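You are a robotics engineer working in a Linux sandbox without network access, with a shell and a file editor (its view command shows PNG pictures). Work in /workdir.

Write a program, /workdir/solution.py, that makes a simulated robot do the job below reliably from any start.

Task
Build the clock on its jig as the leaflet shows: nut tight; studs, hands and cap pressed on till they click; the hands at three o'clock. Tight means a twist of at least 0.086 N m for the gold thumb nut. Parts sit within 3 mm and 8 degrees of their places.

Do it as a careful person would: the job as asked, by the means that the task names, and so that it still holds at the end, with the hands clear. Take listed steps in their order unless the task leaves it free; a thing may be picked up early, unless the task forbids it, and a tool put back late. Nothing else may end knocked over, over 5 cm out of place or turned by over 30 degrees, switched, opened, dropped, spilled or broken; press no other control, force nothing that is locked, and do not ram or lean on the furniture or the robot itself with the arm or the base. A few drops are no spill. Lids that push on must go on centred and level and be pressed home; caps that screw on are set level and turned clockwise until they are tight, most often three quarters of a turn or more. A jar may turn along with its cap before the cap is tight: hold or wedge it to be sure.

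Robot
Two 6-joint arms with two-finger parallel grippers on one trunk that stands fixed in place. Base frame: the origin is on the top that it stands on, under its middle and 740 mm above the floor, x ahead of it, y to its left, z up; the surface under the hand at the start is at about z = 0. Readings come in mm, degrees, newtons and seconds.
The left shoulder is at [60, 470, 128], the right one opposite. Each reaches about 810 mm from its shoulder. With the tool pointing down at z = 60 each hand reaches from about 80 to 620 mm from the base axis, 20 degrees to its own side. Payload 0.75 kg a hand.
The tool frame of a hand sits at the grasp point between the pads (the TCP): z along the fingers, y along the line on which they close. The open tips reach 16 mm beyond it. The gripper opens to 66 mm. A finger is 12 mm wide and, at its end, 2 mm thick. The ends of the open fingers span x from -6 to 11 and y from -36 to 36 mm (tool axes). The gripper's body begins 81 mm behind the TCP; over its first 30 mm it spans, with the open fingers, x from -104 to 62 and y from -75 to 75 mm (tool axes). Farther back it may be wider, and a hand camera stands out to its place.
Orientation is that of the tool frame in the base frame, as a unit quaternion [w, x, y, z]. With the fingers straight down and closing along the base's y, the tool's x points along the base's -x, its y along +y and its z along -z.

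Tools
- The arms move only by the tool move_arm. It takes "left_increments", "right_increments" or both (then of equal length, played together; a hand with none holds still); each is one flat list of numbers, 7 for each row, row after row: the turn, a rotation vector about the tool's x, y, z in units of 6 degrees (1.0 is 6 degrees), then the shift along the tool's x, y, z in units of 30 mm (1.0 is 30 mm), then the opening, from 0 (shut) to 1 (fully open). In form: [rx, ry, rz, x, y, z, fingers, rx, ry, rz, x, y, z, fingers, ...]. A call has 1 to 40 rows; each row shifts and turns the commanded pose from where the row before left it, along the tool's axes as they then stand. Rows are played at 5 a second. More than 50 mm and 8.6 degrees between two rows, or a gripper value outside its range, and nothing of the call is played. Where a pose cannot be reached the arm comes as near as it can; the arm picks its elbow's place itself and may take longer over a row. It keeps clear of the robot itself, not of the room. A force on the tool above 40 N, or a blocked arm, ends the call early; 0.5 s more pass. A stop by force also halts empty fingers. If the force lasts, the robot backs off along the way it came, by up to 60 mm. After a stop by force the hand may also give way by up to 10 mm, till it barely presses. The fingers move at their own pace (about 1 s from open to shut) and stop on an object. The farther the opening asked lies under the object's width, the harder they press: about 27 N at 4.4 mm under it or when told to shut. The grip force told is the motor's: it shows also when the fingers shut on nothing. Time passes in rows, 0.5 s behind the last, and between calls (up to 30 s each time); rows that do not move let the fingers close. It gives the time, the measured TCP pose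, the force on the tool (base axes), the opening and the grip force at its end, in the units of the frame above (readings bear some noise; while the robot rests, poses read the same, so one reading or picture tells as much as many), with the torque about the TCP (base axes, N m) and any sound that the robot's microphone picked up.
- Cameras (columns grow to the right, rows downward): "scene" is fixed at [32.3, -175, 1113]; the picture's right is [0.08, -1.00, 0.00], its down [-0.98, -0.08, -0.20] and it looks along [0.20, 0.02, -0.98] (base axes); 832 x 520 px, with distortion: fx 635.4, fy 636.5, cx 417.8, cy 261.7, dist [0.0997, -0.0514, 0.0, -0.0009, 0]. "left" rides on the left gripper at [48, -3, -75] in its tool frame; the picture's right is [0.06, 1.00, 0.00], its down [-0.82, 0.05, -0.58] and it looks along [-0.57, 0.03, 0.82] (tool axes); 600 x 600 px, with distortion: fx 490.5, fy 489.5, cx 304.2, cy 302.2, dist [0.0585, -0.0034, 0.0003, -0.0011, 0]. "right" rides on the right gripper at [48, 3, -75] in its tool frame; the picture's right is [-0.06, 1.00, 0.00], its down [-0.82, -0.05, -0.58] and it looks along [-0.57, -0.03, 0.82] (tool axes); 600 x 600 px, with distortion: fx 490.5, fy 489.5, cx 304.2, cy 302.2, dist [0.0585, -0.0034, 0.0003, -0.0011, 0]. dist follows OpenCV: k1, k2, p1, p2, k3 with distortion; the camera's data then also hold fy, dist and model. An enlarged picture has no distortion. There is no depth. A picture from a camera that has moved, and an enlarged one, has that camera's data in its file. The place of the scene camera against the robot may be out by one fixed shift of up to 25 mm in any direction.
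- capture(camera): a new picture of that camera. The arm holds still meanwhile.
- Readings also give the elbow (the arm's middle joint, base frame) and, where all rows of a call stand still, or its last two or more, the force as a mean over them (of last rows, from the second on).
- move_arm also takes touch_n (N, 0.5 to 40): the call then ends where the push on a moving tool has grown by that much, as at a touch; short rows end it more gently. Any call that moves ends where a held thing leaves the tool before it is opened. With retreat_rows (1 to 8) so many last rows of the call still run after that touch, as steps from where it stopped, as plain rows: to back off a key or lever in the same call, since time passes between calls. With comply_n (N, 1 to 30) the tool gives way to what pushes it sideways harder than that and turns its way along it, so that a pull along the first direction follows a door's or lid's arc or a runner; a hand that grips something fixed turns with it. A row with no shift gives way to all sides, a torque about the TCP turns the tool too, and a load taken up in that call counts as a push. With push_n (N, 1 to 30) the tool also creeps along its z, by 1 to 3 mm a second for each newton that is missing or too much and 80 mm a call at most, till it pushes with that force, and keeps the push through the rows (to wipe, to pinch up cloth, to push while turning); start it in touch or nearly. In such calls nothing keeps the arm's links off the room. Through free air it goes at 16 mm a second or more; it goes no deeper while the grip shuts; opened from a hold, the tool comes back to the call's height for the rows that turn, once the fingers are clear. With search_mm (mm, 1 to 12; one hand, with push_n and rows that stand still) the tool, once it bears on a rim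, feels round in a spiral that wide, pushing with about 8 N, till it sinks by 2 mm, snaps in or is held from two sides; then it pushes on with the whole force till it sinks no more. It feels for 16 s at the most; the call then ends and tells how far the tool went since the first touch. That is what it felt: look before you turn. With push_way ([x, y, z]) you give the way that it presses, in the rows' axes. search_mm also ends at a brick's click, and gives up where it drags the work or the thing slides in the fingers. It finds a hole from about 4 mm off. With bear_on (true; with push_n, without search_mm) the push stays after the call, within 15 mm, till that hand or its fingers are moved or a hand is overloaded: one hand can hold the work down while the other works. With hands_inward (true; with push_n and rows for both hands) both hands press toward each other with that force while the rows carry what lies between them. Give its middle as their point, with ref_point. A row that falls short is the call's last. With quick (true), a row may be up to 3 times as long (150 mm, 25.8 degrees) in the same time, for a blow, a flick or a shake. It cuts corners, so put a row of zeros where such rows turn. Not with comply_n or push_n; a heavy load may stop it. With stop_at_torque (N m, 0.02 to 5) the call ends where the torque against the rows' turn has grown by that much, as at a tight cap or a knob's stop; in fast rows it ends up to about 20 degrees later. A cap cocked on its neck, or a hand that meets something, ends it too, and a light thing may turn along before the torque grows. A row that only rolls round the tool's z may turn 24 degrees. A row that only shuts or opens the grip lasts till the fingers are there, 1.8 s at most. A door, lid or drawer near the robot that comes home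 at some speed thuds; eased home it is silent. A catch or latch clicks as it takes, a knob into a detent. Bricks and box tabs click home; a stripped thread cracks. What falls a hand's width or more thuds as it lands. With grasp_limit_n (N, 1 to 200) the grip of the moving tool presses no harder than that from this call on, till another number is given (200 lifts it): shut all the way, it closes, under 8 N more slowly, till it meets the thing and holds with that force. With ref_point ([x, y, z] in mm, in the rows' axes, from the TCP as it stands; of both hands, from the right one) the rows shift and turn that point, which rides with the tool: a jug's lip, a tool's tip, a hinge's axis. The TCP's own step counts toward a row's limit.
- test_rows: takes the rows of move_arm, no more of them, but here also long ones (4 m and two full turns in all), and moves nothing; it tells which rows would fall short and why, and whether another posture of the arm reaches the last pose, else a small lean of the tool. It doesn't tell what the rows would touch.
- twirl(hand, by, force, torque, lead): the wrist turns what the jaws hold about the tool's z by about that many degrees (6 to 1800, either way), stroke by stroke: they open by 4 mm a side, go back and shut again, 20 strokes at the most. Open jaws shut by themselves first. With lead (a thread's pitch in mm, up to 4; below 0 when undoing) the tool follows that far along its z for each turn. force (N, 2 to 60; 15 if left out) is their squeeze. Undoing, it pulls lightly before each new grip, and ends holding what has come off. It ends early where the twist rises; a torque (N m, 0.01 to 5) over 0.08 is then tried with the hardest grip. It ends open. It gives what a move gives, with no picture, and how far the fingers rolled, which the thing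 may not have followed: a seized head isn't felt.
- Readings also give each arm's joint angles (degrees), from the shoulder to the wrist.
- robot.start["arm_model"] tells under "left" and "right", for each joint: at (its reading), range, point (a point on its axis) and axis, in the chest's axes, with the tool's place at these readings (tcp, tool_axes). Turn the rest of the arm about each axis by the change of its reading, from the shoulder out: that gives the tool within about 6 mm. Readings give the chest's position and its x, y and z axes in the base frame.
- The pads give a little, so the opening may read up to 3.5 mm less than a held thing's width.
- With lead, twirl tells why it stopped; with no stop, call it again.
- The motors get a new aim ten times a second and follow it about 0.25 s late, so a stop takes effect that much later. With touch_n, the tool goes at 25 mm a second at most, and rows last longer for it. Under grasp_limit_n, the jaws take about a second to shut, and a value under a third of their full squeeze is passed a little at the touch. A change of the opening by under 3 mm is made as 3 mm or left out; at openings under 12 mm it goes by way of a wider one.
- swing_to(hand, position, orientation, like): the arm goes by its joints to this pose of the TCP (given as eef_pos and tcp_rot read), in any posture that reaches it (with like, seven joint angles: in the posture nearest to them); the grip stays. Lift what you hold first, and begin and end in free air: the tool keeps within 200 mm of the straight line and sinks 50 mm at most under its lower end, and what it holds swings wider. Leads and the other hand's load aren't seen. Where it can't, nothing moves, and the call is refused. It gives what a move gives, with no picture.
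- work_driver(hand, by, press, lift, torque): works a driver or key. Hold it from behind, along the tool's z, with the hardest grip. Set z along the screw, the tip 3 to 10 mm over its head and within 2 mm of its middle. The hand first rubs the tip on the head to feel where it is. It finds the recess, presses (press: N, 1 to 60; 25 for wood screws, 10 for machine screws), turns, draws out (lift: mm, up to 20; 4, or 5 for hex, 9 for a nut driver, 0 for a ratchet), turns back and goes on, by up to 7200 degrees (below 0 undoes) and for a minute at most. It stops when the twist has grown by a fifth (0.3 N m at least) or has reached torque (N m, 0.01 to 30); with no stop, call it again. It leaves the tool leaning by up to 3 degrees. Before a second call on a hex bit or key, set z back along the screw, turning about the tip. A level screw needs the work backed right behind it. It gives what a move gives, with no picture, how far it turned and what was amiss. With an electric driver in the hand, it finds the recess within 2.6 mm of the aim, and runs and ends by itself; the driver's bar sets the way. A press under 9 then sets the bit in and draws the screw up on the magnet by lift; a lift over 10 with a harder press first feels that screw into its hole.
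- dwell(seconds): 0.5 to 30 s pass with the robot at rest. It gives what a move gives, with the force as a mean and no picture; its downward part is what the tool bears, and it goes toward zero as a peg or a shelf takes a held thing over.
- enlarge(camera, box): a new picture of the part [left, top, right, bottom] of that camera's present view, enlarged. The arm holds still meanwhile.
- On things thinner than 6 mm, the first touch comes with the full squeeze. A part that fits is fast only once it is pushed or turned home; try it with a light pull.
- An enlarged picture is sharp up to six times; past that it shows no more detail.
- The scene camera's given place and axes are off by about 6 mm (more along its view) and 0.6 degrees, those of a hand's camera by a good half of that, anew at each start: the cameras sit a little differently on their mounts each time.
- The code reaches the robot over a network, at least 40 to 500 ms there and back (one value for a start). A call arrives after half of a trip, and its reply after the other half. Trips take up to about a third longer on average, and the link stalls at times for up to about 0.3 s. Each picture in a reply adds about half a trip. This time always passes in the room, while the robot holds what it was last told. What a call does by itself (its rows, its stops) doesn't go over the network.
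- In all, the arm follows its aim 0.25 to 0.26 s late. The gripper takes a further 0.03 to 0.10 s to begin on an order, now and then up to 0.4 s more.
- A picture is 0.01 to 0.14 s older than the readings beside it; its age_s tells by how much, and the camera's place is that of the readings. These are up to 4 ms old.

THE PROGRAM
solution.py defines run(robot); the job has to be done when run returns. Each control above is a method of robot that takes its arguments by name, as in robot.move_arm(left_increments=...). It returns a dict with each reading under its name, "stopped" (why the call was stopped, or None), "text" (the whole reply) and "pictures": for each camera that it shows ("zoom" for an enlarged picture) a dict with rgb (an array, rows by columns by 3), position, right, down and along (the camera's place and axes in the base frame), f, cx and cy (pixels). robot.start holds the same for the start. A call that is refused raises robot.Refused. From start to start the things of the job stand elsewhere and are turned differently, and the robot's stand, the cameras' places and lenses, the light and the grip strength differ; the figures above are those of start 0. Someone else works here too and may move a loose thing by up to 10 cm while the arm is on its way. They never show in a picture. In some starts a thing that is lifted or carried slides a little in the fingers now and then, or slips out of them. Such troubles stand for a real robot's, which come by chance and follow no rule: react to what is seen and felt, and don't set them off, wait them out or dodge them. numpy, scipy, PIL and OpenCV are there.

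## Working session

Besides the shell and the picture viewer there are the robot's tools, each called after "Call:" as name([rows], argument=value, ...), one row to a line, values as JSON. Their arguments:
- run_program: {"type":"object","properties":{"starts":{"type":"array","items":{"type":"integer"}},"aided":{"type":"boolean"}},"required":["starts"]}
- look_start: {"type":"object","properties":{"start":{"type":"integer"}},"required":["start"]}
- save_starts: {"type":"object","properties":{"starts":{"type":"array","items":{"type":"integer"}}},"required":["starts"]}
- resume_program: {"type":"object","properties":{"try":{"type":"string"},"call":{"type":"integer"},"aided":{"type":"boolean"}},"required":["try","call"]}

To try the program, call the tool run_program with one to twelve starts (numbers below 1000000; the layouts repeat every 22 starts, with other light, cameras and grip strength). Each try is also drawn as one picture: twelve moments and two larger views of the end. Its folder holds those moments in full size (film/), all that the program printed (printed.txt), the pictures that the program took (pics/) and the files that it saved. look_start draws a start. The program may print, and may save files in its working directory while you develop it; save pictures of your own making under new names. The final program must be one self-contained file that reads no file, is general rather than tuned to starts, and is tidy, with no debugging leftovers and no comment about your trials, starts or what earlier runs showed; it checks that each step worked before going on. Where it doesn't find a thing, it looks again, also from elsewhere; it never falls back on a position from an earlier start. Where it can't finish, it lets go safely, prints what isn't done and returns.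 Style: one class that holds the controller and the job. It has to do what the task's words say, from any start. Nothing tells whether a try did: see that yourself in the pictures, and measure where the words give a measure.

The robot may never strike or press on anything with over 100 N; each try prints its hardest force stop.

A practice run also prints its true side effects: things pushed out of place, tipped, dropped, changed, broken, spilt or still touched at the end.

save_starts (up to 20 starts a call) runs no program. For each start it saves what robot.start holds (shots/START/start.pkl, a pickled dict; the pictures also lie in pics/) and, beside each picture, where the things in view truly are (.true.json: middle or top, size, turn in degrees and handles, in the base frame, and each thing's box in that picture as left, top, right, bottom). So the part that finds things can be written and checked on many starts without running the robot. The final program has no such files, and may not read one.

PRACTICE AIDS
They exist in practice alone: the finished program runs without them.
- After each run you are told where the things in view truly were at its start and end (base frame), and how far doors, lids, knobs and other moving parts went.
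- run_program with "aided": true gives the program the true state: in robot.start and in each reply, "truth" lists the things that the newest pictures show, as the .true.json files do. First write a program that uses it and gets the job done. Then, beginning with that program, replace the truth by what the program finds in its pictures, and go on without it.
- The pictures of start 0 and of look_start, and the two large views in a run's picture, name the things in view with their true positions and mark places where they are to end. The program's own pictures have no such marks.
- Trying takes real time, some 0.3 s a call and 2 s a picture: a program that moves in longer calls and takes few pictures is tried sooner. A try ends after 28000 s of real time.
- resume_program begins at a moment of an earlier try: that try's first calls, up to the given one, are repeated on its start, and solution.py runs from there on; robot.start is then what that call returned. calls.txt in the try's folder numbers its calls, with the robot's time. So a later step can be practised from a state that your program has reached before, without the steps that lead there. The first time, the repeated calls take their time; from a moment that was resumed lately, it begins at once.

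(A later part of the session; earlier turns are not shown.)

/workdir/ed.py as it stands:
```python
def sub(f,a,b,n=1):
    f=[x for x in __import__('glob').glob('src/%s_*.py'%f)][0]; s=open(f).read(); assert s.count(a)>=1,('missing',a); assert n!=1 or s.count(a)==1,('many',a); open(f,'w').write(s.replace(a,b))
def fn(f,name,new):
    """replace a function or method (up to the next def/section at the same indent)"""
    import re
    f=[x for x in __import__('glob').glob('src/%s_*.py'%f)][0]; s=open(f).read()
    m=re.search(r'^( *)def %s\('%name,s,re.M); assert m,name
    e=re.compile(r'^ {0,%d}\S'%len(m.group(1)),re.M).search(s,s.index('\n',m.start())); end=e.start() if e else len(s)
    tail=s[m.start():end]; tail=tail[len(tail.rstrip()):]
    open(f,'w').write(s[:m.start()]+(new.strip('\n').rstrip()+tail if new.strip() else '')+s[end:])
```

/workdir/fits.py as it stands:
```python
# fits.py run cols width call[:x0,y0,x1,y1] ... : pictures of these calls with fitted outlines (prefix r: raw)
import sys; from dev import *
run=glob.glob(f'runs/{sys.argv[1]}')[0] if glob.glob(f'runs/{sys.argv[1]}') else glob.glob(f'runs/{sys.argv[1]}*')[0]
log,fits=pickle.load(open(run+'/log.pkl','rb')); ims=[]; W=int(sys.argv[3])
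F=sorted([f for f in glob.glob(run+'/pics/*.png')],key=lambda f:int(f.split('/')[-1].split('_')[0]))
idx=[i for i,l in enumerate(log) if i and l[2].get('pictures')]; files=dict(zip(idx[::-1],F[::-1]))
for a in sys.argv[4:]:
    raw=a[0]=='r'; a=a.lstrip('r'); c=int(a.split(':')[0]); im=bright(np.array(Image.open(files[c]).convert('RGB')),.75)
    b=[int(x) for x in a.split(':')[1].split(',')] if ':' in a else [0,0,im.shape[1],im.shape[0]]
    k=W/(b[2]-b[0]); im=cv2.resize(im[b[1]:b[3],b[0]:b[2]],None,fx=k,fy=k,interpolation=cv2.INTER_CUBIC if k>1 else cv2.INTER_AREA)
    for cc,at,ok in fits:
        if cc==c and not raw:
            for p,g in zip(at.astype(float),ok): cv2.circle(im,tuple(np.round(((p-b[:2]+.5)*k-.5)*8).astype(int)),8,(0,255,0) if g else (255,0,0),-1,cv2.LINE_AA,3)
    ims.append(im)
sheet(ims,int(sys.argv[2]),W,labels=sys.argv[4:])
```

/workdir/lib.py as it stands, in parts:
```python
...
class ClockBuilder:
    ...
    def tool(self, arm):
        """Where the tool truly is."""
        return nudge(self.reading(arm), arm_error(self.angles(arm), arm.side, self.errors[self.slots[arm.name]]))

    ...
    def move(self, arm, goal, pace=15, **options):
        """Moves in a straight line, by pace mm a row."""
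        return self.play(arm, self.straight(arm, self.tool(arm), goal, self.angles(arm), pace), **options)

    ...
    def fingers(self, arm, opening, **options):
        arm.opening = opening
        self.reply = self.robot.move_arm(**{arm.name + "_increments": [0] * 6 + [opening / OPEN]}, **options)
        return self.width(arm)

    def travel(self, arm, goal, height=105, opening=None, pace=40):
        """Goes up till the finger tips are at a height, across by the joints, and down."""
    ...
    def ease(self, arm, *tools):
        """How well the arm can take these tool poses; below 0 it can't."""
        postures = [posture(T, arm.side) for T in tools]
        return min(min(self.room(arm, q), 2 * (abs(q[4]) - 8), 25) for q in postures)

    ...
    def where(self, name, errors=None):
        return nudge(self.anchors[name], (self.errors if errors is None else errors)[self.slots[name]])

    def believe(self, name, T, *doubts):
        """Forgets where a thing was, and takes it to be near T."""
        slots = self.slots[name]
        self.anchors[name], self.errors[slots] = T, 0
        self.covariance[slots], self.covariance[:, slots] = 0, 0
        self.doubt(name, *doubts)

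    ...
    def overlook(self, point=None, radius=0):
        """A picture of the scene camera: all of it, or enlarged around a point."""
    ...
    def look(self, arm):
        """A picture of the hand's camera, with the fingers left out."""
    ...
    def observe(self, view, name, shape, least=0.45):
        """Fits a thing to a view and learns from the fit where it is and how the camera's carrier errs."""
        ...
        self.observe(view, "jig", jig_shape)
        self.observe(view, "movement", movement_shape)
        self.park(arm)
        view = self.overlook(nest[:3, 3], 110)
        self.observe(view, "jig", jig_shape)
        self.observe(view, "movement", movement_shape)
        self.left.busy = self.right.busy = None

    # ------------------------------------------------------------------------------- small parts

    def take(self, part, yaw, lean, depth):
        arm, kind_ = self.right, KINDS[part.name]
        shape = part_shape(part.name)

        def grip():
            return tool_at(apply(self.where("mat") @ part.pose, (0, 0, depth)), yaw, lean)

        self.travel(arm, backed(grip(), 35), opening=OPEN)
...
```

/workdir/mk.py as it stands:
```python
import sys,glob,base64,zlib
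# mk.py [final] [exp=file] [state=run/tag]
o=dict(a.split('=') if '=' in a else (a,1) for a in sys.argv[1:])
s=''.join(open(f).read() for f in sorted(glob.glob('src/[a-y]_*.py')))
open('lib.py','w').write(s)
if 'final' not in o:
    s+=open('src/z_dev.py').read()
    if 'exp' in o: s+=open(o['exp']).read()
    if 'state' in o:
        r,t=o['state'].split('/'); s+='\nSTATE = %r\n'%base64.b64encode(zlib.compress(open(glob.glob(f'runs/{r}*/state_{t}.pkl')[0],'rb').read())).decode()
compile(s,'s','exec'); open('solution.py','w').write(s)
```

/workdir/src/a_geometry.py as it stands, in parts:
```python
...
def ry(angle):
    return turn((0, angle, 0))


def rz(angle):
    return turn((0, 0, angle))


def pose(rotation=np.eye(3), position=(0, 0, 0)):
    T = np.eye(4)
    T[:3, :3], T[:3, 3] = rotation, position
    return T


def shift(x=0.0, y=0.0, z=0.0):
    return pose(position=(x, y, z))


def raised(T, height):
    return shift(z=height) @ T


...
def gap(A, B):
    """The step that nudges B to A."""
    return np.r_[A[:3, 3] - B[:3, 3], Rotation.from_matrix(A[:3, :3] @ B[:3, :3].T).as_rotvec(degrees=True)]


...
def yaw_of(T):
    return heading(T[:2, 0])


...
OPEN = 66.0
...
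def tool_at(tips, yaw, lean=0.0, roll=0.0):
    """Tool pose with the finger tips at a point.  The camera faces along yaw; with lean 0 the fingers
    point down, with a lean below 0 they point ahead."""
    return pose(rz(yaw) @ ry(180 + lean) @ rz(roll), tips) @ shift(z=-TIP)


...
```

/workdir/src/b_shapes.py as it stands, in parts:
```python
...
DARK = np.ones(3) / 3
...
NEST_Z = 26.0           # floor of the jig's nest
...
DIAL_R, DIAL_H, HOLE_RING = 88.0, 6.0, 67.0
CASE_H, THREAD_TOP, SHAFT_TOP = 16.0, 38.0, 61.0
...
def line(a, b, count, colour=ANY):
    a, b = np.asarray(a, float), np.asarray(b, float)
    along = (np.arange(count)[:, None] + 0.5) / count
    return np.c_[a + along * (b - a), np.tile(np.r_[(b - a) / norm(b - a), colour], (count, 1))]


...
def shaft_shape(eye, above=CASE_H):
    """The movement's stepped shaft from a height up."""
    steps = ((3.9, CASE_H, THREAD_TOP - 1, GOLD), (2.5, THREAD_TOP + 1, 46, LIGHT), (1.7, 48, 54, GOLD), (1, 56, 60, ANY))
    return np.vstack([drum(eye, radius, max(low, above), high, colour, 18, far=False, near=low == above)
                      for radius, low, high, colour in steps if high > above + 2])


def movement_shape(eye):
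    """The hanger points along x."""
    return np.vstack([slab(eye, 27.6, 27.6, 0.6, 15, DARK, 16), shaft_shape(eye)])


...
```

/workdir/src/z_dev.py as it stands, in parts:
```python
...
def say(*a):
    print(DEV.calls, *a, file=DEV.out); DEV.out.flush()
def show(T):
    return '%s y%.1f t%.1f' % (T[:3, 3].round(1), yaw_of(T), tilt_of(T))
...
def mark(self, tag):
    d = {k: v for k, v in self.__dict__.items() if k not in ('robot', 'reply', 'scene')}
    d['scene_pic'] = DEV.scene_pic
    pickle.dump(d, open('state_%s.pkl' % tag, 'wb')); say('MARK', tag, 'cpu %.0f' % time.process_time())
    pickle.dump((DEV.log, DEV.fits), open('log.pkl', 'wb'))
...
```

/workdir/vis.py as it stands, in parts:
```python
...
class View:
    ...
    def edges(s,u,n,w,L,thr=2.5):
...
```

View /workdir/v/a.png

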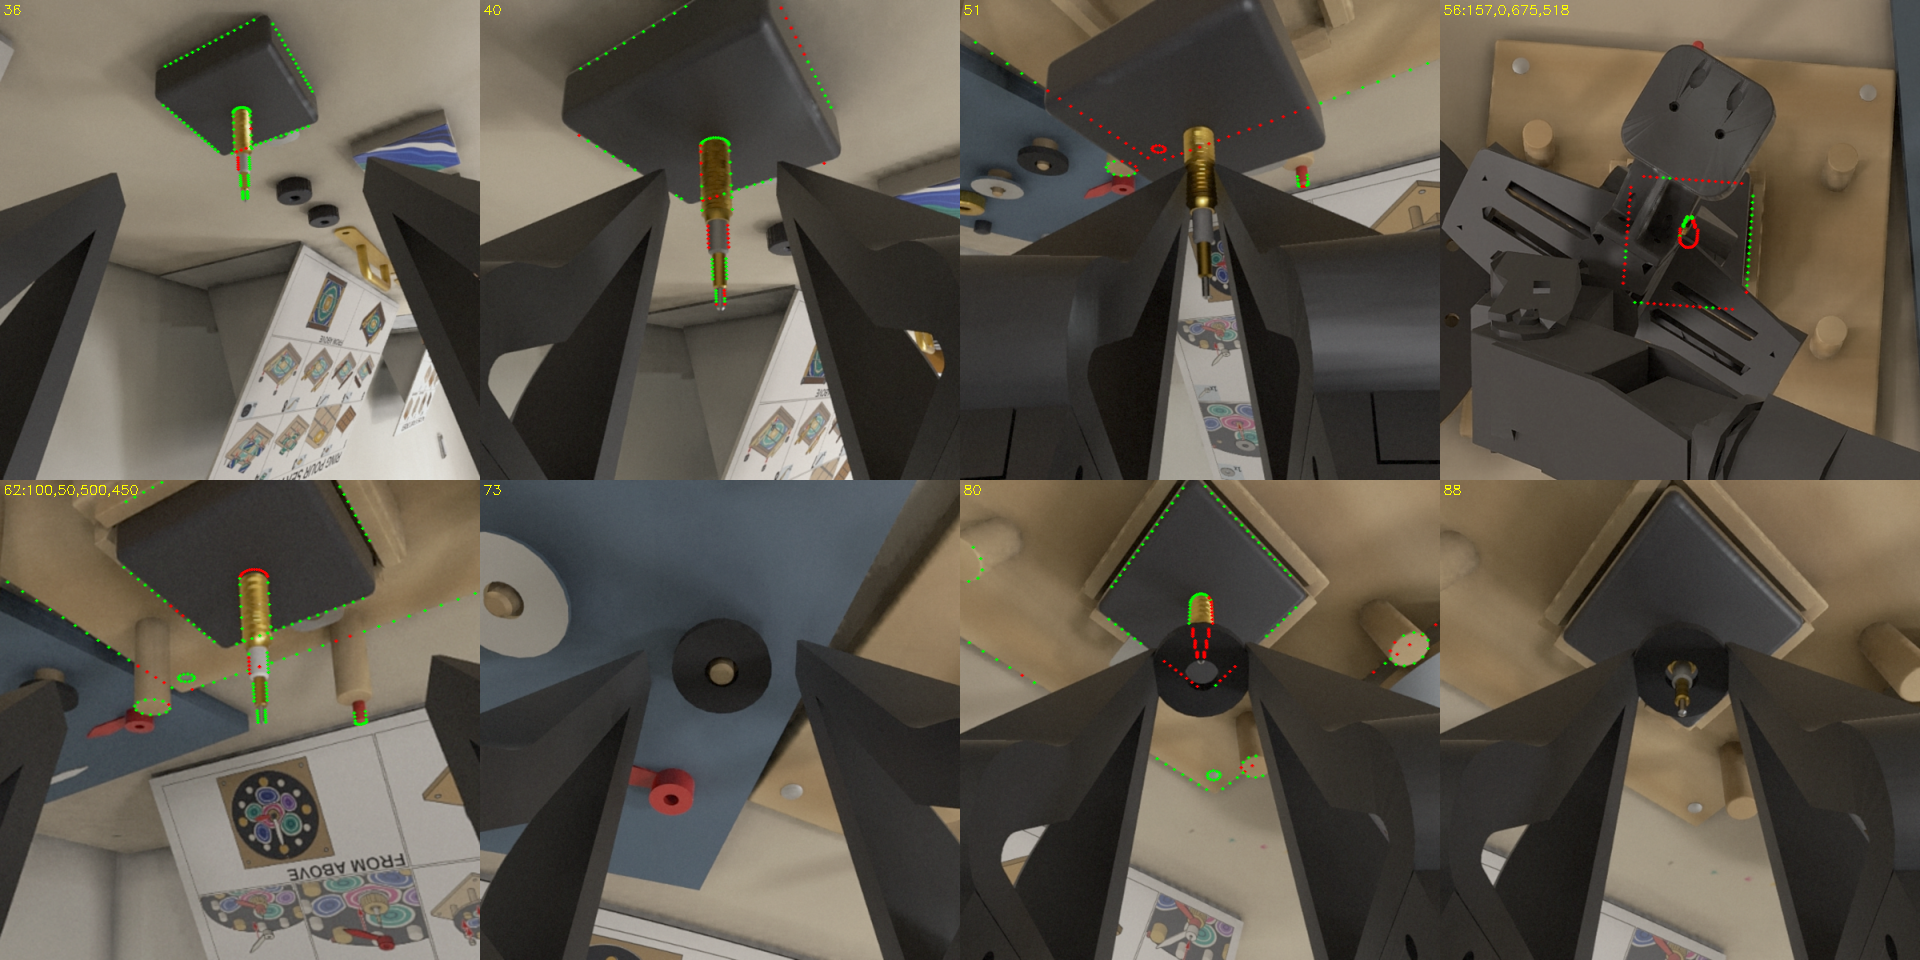

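```bash
cd /workdir && python3 - <<'E'
from ed import *
fn('b','slab','''
def slab(eye, half_x, half_y, low, high, colour, count, rounding=0.0, near=True):
    """Outline of a flat box with rounded edges."""
    sides = []
    for k in range(4):
        R = rz(90 * k)
        out, along = (half_y, half_x) if k % 2 else (half_x, half_y)
        x, _, z = R.T @ eye
        facing = 1 if x > out else -1
        axis = np.array([out - rounding, 0, low + rounding if x > out else high - rounding])
        edge = axis + rounding * np.array([z - axis[2], 0, axis[0] - x]) / np.hypot(x - axis[0], z - axis[2])
        if near or facing < 0:
            sides.append(line(R @ (edge + (0, 4 - along, 0)), R @ (edge + (0, along - 4, 0)), count, colour))
    return np.vstack(sides)
'''.replace('''        facing = 1 if x > out else -1
''','').replace('facing < 0','x <= out'))
fn('b','movement_shape','''
def movement_shape(eye, near=True):
    """The hanger points along x."""
    return np.vstack([slab(eye, 28, 28, 0, CASE_H, DARK, 16, 2.5, near), shaft_shape(eye)])


def nested_shape(eye):
    return movement_shape(eye, near=False)
''')
sub('e','''    # ------------------------------------------------------------------------------- small parts
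''','''    # -------------------------------------------------------------------------------------- dial

    @staticmethod
    def tipped(side, angle, pivot):
        """The dial with its rim raised at one side, about a line that lies beyond its middle."""
        return pose(rz(side)) @ shift(-pivot) @ pose(ry(-angle)) @ shift(pivot) @ pose(rz(-side))

    @staticmethod
    def rim_grip(side, roll):
        return tool_at(rz(side) @ (DIAL_R - 24, 0, DIAL_H / 2), side + 180, -90, roll)

    def plan_dial(self):
        def merit(option):
            arm, side, roll = option
            arm.busy = "dial"
            take = raised(self.where("dial") @ self.tipped(side, 16, 25) @ self.rim_grip(side, roll), -4)
            put = raised(self.where("jig"), 64) @ self.tipped(side, 11, 0) @ self.rim_grip(side, roll)
            tools = take, take @ shift(z=-45), put, put @ shift(z=-45)
            return self.ease(arm, *tools) + self.ease(arm, *(raised(T, 14) for T in tools)) / 4 + 2 * (15 <= side % 60 <= 45)

        best = max(itertools.product((self.left, self.right), range(0, 360, 5), (90, -90)), key=merit)
        say('plan', best[0].name, best[1:], merit(best))
        return best

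    # ------------------------------------------------------------------------------- small parts
''')
E
cat > x4.py <<'E'
def main(self):
    self.believe('movement', raised(self.where('jig'), NEST_Z), .6, .6, 0, 0, 0, 1)
    R = self.right; self.travel(R, tool_at(self.where('jig')[:3, 3] + (-40, -150, 110), 75, -45), opening=OPEN)
    arm, side, roll = self.plan_dial()
    G = self.rim_grip(side, roll)
    take = lambda: self.where("dial") @ self.tipped(side, 16, 25) @ G
    out = lambda d, up: shift(*(rz(side + yaw_of(self.where('dial'))) @ (d, 0, up))) @ take()
    self.travel(arm, out(40, 45), opening=OPEN)
    self.observe(self.look(arm), 'dial', dial_shape)
    self.move(arm, out(35, 12), 8); self.observe(self.look(arm), 'dial', dial_shape)
    self.move(arm, out(28, -4), 6); self.look(arm)
    self.move(arm, out(0, -4), 6); self.look(arm); self.look(R)
    mark(self, 'rim')
    self.move(arm, take(), 1, opening=0, learn=0); self.fingers(arm, 0); self.look(arm); self.look(R)
    self.move(arm, raised(self.tool(arm), 30), 6); self.look(arm); self.look(R)
    self.believe('dial', self.tool(arm) @ inv(G), 4, 4, 5, 4, 4, 3)
    self.observe(self.overlook(self.where('dial')[:3, 3], 105), 'dial', dial_shape)
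    grip = inv(self.where('dial')) @ self.tool(arm); say('grip', gap(pose(rz(-side)) @ grip, pose(rz(-side)) @ G))
    over = lambda z, a: raised(self.where('jig'), z) @ self.tipped(side, a, 0) @ grip
    self.move(arm, raised(self.where('dial') @ grip, 25))
    self.move(arm, over(108, 5), 20)
    self.move(arm, over(94, 5), 5)
    self.believe('dial', self.tool(arm) @ inv(grip), 4, 4, 3, 2, 2, 3)
    self.observe(self.overlook(self.where('dial')[:3, 3], 125), 'dial', dial_shape); self.look(arm); self.look(R)
    grip = inv(self.where('dial')) @ self.tool(arm); say('grip', gap(pose(rz(-side)) @ grip, pose(rz(-side)) @ G), show(self.where('jig')))
    self.x = (arm, side, roll, grip)
E
python3 mk.py exp=x4.py state=012_start0/end
```

```text
(no output)
```

Call:
resume_program(try="012_start0", call=99)

```text
start 0: the program ran to its end; ended at 154 s after 24 calls; force stops 0; side effects: clock dial is still touched; picture: runs/013_start0/film.png
truly, at the start (base frame, mm): clock movement middle [436.0, 119.0, 30.0], turned -3.0 degrees; poured dial middle [261.0, -19.0, 43.0], turned -41.0 degrees; rubber washer middle [340.0, -316.0, 22.0], turned 98.0 degrees; steel washer middle [347.0, -369.0, 21.0], turned 98.0 degrees; gold thumb nut middle [354.0, -421.0, 16.0], turned 98.0 degrees; gold stud middle [261.0, -472.0, 14.0], turned 98.0 degrees; gold stud middle [300.0, -418.0, 14.0], turned 98.0 degrees; gold stud middle [203.0, -383.0, 14.0], turned 98.0 degrees; gold stud middle [209.0, -430.0, 14.0], turned 98.0 degrees; pearl stud middle [196.0, -335.0, 14.0], turned 98.0 degrees; pearl stud middle [248.0, -376.0, 14.0], turned 98.0 degrees; pearl stud middle [216.0, -478.0, 14.0], turned 98.0 degrees; pearl stud middle [288.0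, -323.0, 14.0], turned 98.0 degrees; pearl stud middle [255.0, -424.0, 14.0], turned 98.0 degrees; pearl stud middle [307.0, -465.0, 14.0], turned 98.0 degrees; pearl stud middle [294.0, -370.0, 14.0], turned 98.0 degrees
truly, at the end (base frame, mm): clock movement middle [305.0, -133.0, 35.0], turned 124.0 degrees; poured dial middle [299.0, -187.0, 94.0], turned -91.0 degrees; rubber washer middle [287.0, -125.0, 11.0], turned -93.0 degrees; steel washer middle [347.0, -369.0, 21.0], turned 98.0 degrees; gold thumb nut middle [354.0, -421.0, 16.0], turned 98.0 degrees; gold stud middle [261.0, -472.0, 14.0], turned 98.0 degrees; gold stud middle [300.0, -418.0, 14.0], turned 98.0 degrees; gold stud middle [203.0, -383.0, 14.0], turned 98.0 degrees; gold stud middle [209.0, -430.0, 14.0], turned 98.0 degrees; pearl stud middle [196.0, -335.0, 14.0], turned 98.0 degrees; pearl stud middle [248.0, -377.0, 14.0], turned 98.0 degrees; pearl stud middle [215.0, -478.0, 14.0], turned 98.0 degrees; pearl stud middle [287.0, -323.0, 14.0], turned 98.0 degrees; pearl stud middle [255.0, -424.0, 14.0], turned 98.0 degrees; pearl stud middle [307.0, -466.0, 14.0], turned 98.0 degrees; pearl stud middle [294.0, -370.0, 14.0], turned 98.0 degrees
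```

```bash
cd /workdir && cat > o.sh <<'E'
#!/bin/bash
# o.sh run [from] [to]
awk -v a=${2:-0} -v b=${3:-99999} '($1+0>=a && $1+0<=b) || $1 !~ /^[0-9]+$/' runs/$1*/out.txt | sed 's/  */ /g; s/\[ /[/g; s/ \]/]/g' | cut -c1-220
E
chmod +x o.sh; ./o.sh 013
```

```text
1 129s travel/main r n14 tips [255.4 -335.9 110.2] err [1.3 0.2 0.2] 0.4 F [7 -1 1] w 66.1
1 plan right (165, 90) 26.76088755350718
2 136s travel/main r n18 tips [176.5 -76.7 112.9] err [1.3 -1.5 0.5] 0.3 F [2 -5 2] w 66.1
3 see right dial True m0.84 n443 s1.4 [1.2 3.9 1.9 -0.4 0.7 0.1] [257.7 -19.3 40.] y49.1 t0.0
4 138s main/run r n5 tips [180.6 -72.8 80.4] err [1.2 -0.4 0.9] 0.4 F [1 -3 4] w 66.1
5 see right dial True m0.80 n451 s0.6 [0.3 0.3 0.4 -0.1 -0. 0.1] [257.7 -19.3 40.] y49.1 t0.0
6 139s main/run r n3 tips [186.1 -68.7 64.8] err [0.9 -0.2 1.3] 0.2 F [0 -7 4] w 66.1
8 141s main/run r n5 tips [206.7 -54.6 63.5] err [-1.7 -1.7 0.1] 0.1 F [0 -6 4] w 66.1
10 MARK rim cpu 3
11 143s main/run r n5 tips [208.1 -52.3 68.] err [-0.2 0.5 0.6] 0.2 F [-1 -1 0] w 5.5
12 fingers 0 -> 5.5 26.7
15 146s main/run r n6 tips [208.3 -53.5 97.3] err [0. -1.4 -1.2] 0.2 F [-1 1 -10] w 5.5
18 see scene dial True m0.91 n598 s0.4 [0.6 -0.6 -1. -1. 0.1 0.4] [258.9 -19.9 77.5] y49.5 t16.9
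18 grip [-0.07 -0.36 -1.97 0.57 0.85 0.24]
19 150s main/run r n2 tips [207.8 -54. 120.6] err [-0.3 -0.4 -1.6] 0.2 F [-1 0 -9] w 5.5
20 152s main/run r n7 tips [232.6 -167.2 115.] err [0.1 2. -0.2] 0.4 F [1 -8 2] w 5.5
21 153s main/run r n3 tips [232.1 -171.3 100.5] err [-0.5 -2.4 -0.2] 0.6 F [0 1 2] w 5.5
22 see scene dial True m0.92 n598 s0.3 [-0.9 -0.6 0.7 -0.3 -0. 0.1] [293.7 -187.9 93.] y-0.6 t5.6
24 grip [0.27 0.8 -2.1 0.5 1.09 0.3] [293.8 -185.9 0.] y-0.2 t0.0
24 MARK end cpu 7
```

```bash
cd /workdir && ls runs/013_start0/film runs/013_start0/pics | head -40; python3 fits.py 013_start0 4 480 3 5 9 13 16 18 22 23
```

```text
runs/013_start0/film:
00_0s.png
01_17s.png
02_28s.png
03_43s.png
04_56s.png
05_68s.png
06_88s.png
07_103s.png
08_114s.png
09_129s.png
10_146s.png
11_154s.png

runs/013_start0/pics:
118_right.json
118_right.png
122_right.json
122_right.png
125_right.json
125_right.png
127_right.json
127_right.png
129_right.json
129_right.png
130_right.json
130_right.png
133_right.json
133_right.png
134_right.json
134_right.png
137_right.json
137_right.png
138_right.json
138_right.png
139_zoom.json
139_zoom.png
143_zoom.json
143_zoom.png
144_right.json
```

View /workdir/v/a.png

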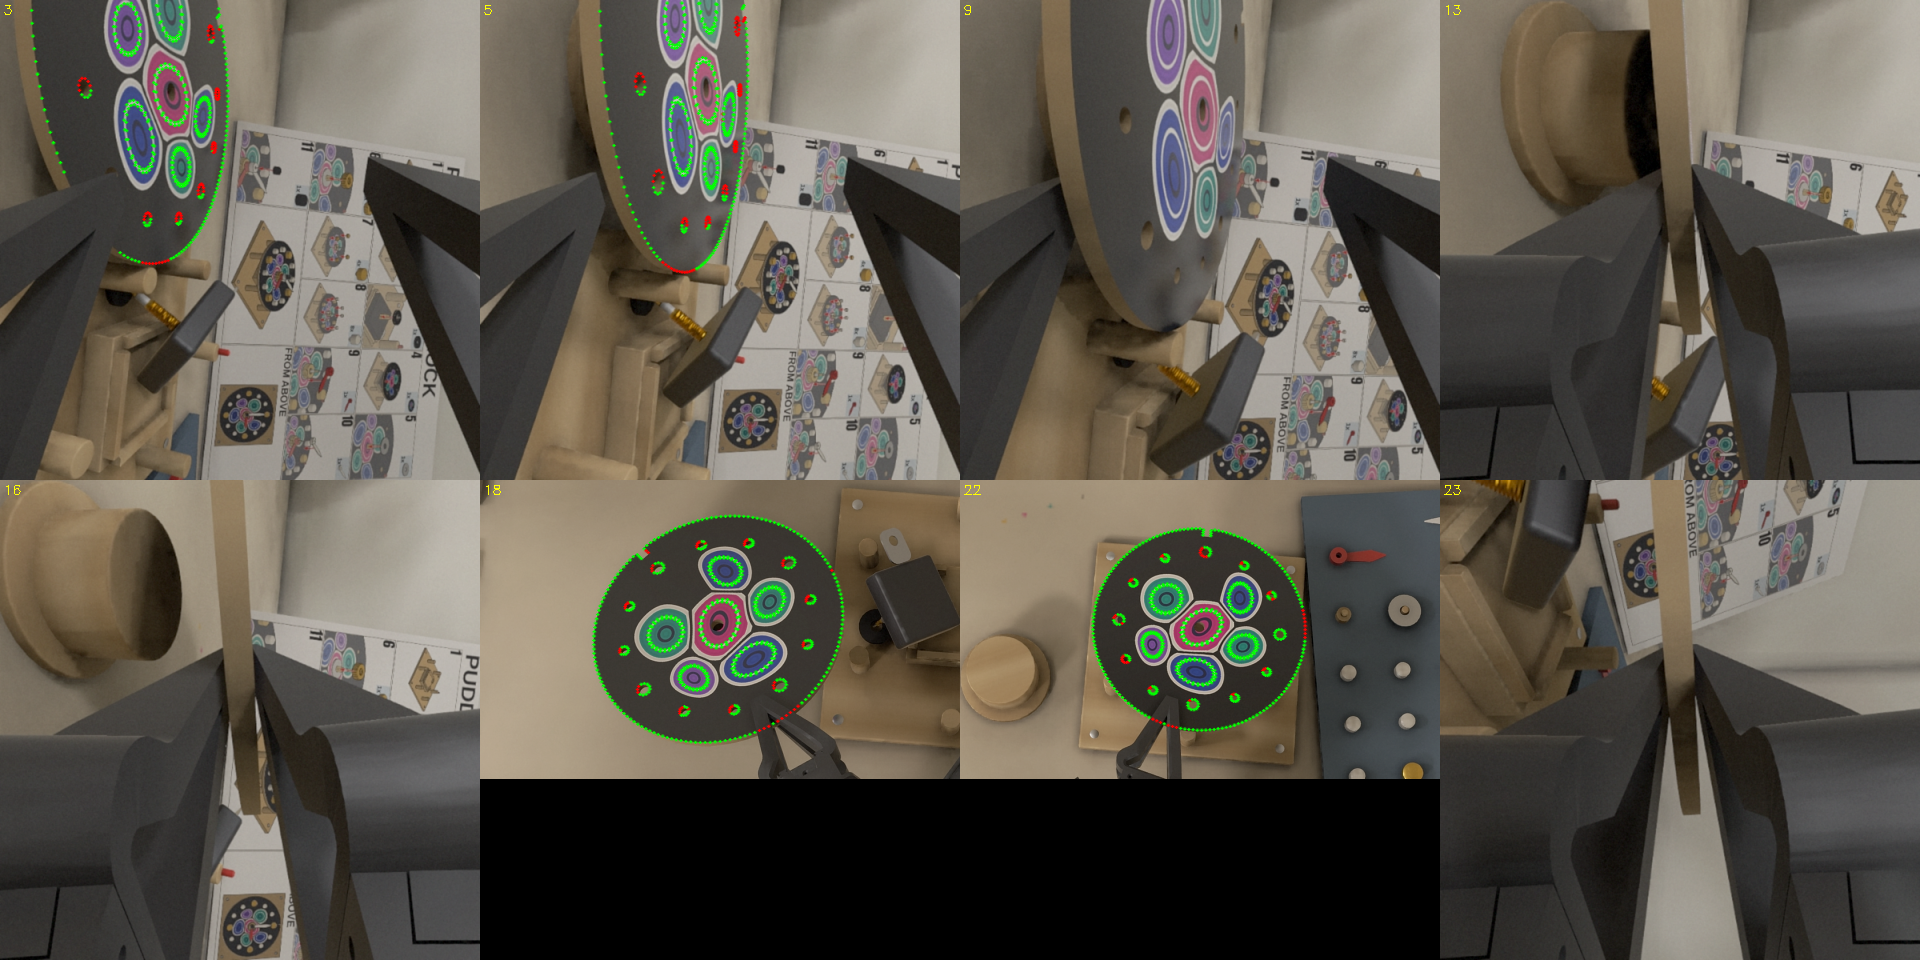

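View /workdir/runs/013_start0/film.png

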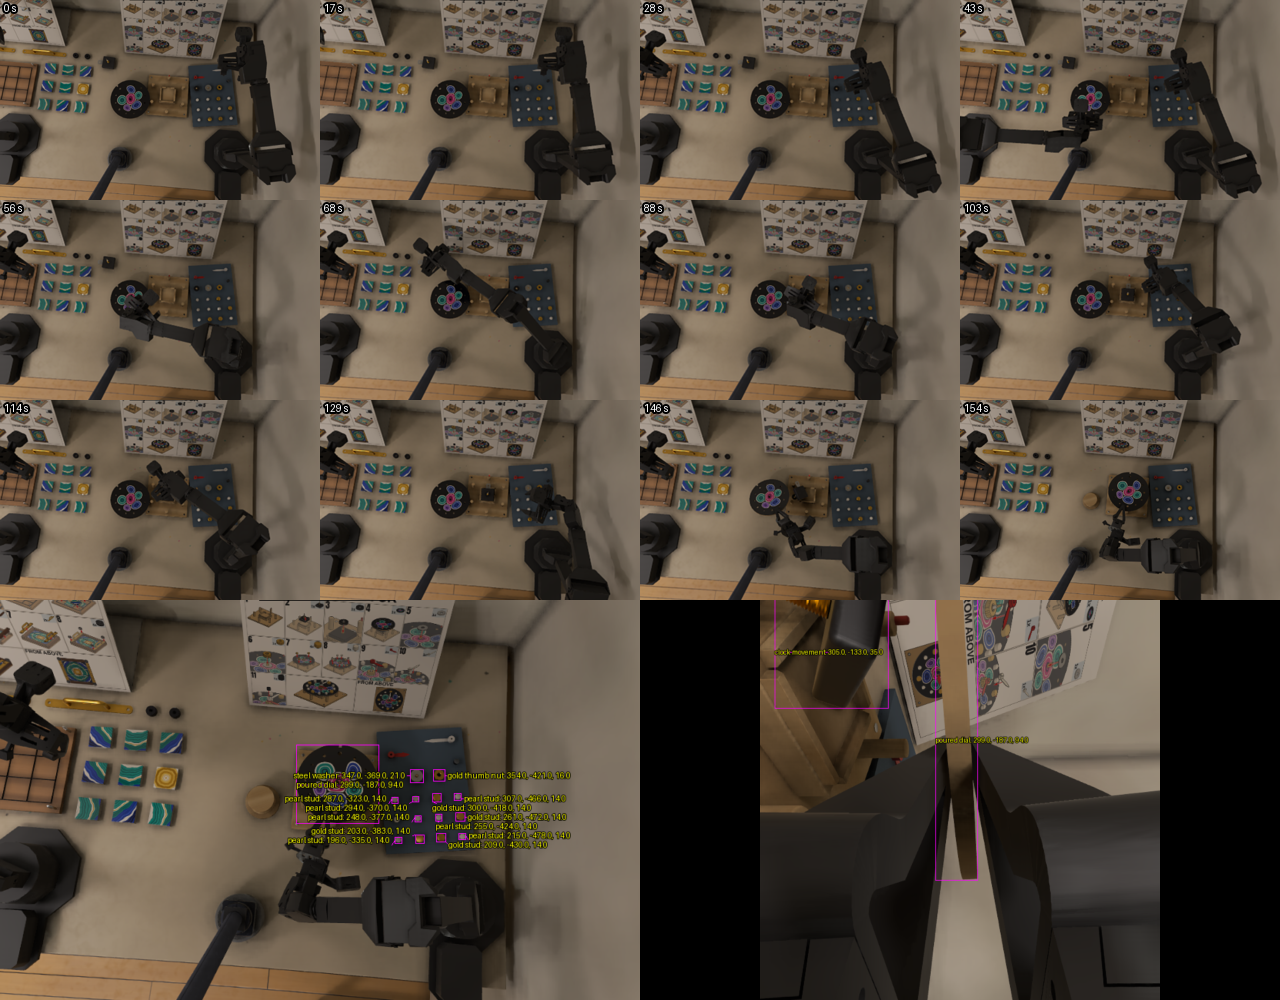

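```bash
cd /workdir && ls && wc -l src/*.py && cat src/a_geometry.py
```

```text
base.py
dev.py
dial_ortho.npy
dialm.py
ed.py
err.pkl
err.py
err2.py
err3.py
err4.py
fing.py
fits.py
fr.py
jigm.py
kin.py
lib.py
matm.py
mk.py
mont.py
o.sh
ortho.py
pics
rings.py
runs
shape.py
shots
solution.py
src
start0
t_scan.py
v
vis.py
x1.py
x2.py
x3.py
x4.py
  194 src/a_geometry.py
  199 src/b_shapes.py
  196 src/c_vision.py
  267 src/d_control.py
  189 src/e_job.py
   69 src/z_dev.py
 1114 total
"""Builds the puddle pour clock on its jig, in the order of its leaflet.

Things are found by fitting the outlines of their known shapes to the edges in a picture.  Every
picture of the hand's camera also corrects a model of the arm's own errors.  Units are mm, degrees
and newtons; a pose is a 4 x 4 matrix.
"""
import itertools
from types import SimpleNamespace

import cv2
import numpy as np
from numpy.linalg import inv, norm
from scipy.spatial.transform import Rotation


# ---------------------------------------------------------------------------------------- poses

def turn(vector):
    return cv2.Rodrigues(np.radians(np.asarray(vector, float)))[0]


def rx(angle):
    return turn((angle, 0, 0))


def ry(angle):
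    return turn((0, angle, 0))


def rz(angle):
    return turn((0, 0, angle))


def pose(rotation=np.eye(3), position=(0, 0, 0)):
    T = np.eye(4)
    T[:3, :3], T[:3, 3] = rotation, position
    return T


def shift(x=0.0, y=0.0, z=0.0):
    return pose(position=(x, y, z))


def raised(T, height):
    return shift(z=height) @ T


def apply(T, points):
    return np.asarray(points, float) @ T[:3, :3].T + T[:3, 3]


def nudge(T, step):
    """T shifted by step[:3] and turned about its own origin by step[3:], both in the outer axes."""
    return pose(turn(step[3:6]) @ T[:3, :3], T[:3, 3] + step[:3])


def gap(A, B):
    """The step that nudges B to A."""
    return np.r_[A[:3, 3] - B[:3, 3], Rotation.from_matrix(A[:3, :3] @ B[:3, :3].T).as_rotvec(degrees=True)]


def wrap(angle):
    return (angle + 180) % 360 - 180


def heading(vector):
    return np.degrees(np.arctan2(vector[1], vector[0]))


def yaw_of(T):
    return heading(T[:2, 0])


def tilt_of(T):
    return np.degrees(np.arccos(np.clip(T[2, 2], -1, 1)))


def spread(*sigmas):
    """Covariance of a step with these standard deviations."""
    return np.diag(np.maximum(sigmas, 1e-3) ** 2)


# ------------------------------------------------------------------------------------- the arms

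TIP = 16.0              # the finger tips lie this far beyond the TCP
OPEN = 66.0
UPPER_ARM = np.array([59.55, 0, 300])
FOREARM = 300.0
FLANGE = pose(ry(90), (199.7, 0, 0))
JOINT_RANGE = np.array([(-175, 175), (-104, 70), (18, 178), (-175, 175), (-105, 126), (-175, 175)], float)
PLAY = np.array([0.1, 0.12, 0.3, 0.25, 0.4, 0.3])           # what a joint's reading may be off by after any move

# How unsure the errors of an arm are at first: the joints' zeros, their give under load, the hand's seat
# on the wrist, the foot's place on the bench, and the joints' play.
ARM_DOUBT = np.r_[0.7, 1.2, 1.2, 1.5, 2, 2, 0, 0.5, 0.5, 0.7, 0.8, 0.2, 5, 5, 5, 1, 1, 1.5, 3, 3, 4, 0.4, 0.4, 0, PLAY]

# Balls (x, y, z, radius) that cover the hand behind its fingers: the rail, the camera, the bracket, the body.
HAND = np.array([(0, 68, -80, 9), (0, -68, -80, 9), (0, 68, -92, 9), (0, -68, -92, 9), (0, 35, -87, 16), (0, -35, -87, 16),
                 (54, 12, -80, 16), (54, -12, -80, 16), (54, 0, -100, 22), (-98, 0, -110, 24), (-60, 0, -115, 22),
                 (0, 0, -125, 42), (0, 0, -195, 42)], float)


def shoulder(side):
    """side is 1 for the right arm and -1 for the left one."""
    return np.array([60.0, -470.0 * side, 128.0])


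def links(q, side):
    """Poses of the six links and of the tool."""
    chain = [pose(rz(side * q[0]), shoulder(side))]
    for step in (pose(ry(q[1])), pose(ry(q[2] - 90), UPPER_ARM), pose(rx(side * q[3]), (FOREARM, 0, 0)),
                 pose(ry(q[4])), pose(rx(side * q[5])), FLANGE):
        chain.append(chain[-1] @ step)
    return chain


def jacobian(q, side):
    """The tool's step for one degree of each joint."""
    chain = links(q, side)
    axes = np.array([T[:3, k] * (1 if k == 1 else side) for T, k in zip(chain, (2, 1, 1, 0, 1, 0))])
    levers = [chain[-1][:3, 3] - T[:3, 3] for T in chain[:6]]
    return np.vstack([np.radians(np.cross(axes, levers)).T, axes.T])


def joints(T, side, bend=1):
    """Joint angles for the tool pose T; bend is the sign of the wrist's middle joint."""
    wrist = (T @ inv(FLANGE))[:3, 3] - shoulder(side)
    reach, upper = norm(wrist), norm(UPPER_ARM)
    at_shoulder, at_elbow = np.degrees(np.arccos(np.clip(
        [(upper ** 2 + reach ** 2 - FOREARM ** 2) / (2 * upper * reach),
         (upper ** 2 + FOREARM ** 2 - reach ** 2) / (2 * upper * FOREARM)], -1, 1)))
    crank = heading(UPPER_ARM[[2, 0]])
    swing = heading(wrist)
    lift = 90 - np.degrees(np.arcsin(wrist[2] / reach)) - at_shoulder - crank
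    elbow = 180 - at_elbow + crank
    R = (rz(swing) @ ry(lift + elbow - 90)).T @ T[:3, :3] @ FLANGE[:3, :3].T
    return np.array([side * swing, lift, elbow, side * heading((-bend * R[2, 0], bend * R[1, 0])),
                     bend * np.degrees(np.arccos(np.clip(R[0, 0], -1, 1))),
                     side * heading((bend * R[0, 2], bend * R[0, 1]))])


def tool_at(tips, yaw, lean=0.0, roll=0.0):
    """Tool pose with the finger tips at a point.  The camera faces along yaw; with lean 0 the fingers
    point down, with a lean below 0 they point ahead."""
    return pose(rz(yaw) @ ry(180 + lean) @ rz(roll), tips) @ shift(z=-TIP)


def backed(T, distance):
    """The tool drawn back so that its camera keeps in view what lay between the finger tips."""
    return T @ shift(x=max(0.3 * distance - 9, 0), z=-distance)


def tips_of(T):
    return apply(T, (0, 0, TIP))


def posture(T, side, near=np.zeros(6)):
    """The joint angles for T that roll the forearm least from where it is."""
    return min((joints(T, side, bend) for bend in (1, -1)), key=lambda q: abs(q[3] - near[3]))


def arm_error(q, side, errors):
    """The step from where the tool is read to where it truly is."""
    zero, give, hand, foot, play = errors.reshape(5, 6)
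    base = pose(position=shoulder(side))
    bent = links(q + zero + play + give * jacobian(q, side)[2] / 8, side)[-1]
    return gap(nudge(base, foot) @ inv(base) @ bent @ nudge(np.eye(4), hand), links(q, side)[-1])


def trail(q, side, way):
    """How far the joints stay behind their commands, by weight and by friction against the way (-1 to 1) they go."""
    weight = (jacobian(q, side)[2] + np.cross(np.radians(jacobian(q, side)[3:].T), -115 * links(q, side)[-1][:3, 2])[:, 2])
    sag = np.array([0, 0.29, -0.3, 0, -0.12, 0]) + weight * (0, 0.175, 0, 0.2, 0.2, 0)
    return sag + way * (np.array([0.12, 0.13, 0.4, 0.18, 0.18, 0.12]) + abs(weight) * (0, 0.082, 0, 0.06, 0.06, 0))


def arm_balls(q, side):
    """Middles and radii of balls that cover the hand, the forearm and the top of the upper arm."""
    chain = links(q, side)
    middles = np.vstack([apply(chain[6], HAND[:, :3]), apply(chain[2], [(x, 0, 0) for x in (60, 140, 220)]),
                         apply(chain[1], [(0, 35, 300), (0, -35, 300)])])
    return middles, np.r_[HAND[:, 3], 45, 35, 35, 25, 25]


def from_post(points, middle, radius, top):
    """Distances from an upright cylinder that stands on the bench."""
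    out, up = norm(points[:, :2] - middle[:2], axis=1) - radius, points[:, 2] - top
    return np.where((out > 0) & (up > 0), np.hypot(out, up), np.maximum(out, up))


def from_block(points, T, half_x, half_y, top):
    return (abs(apply(inv(T), points)) - (half_x, half_y, top)).max(1)
```

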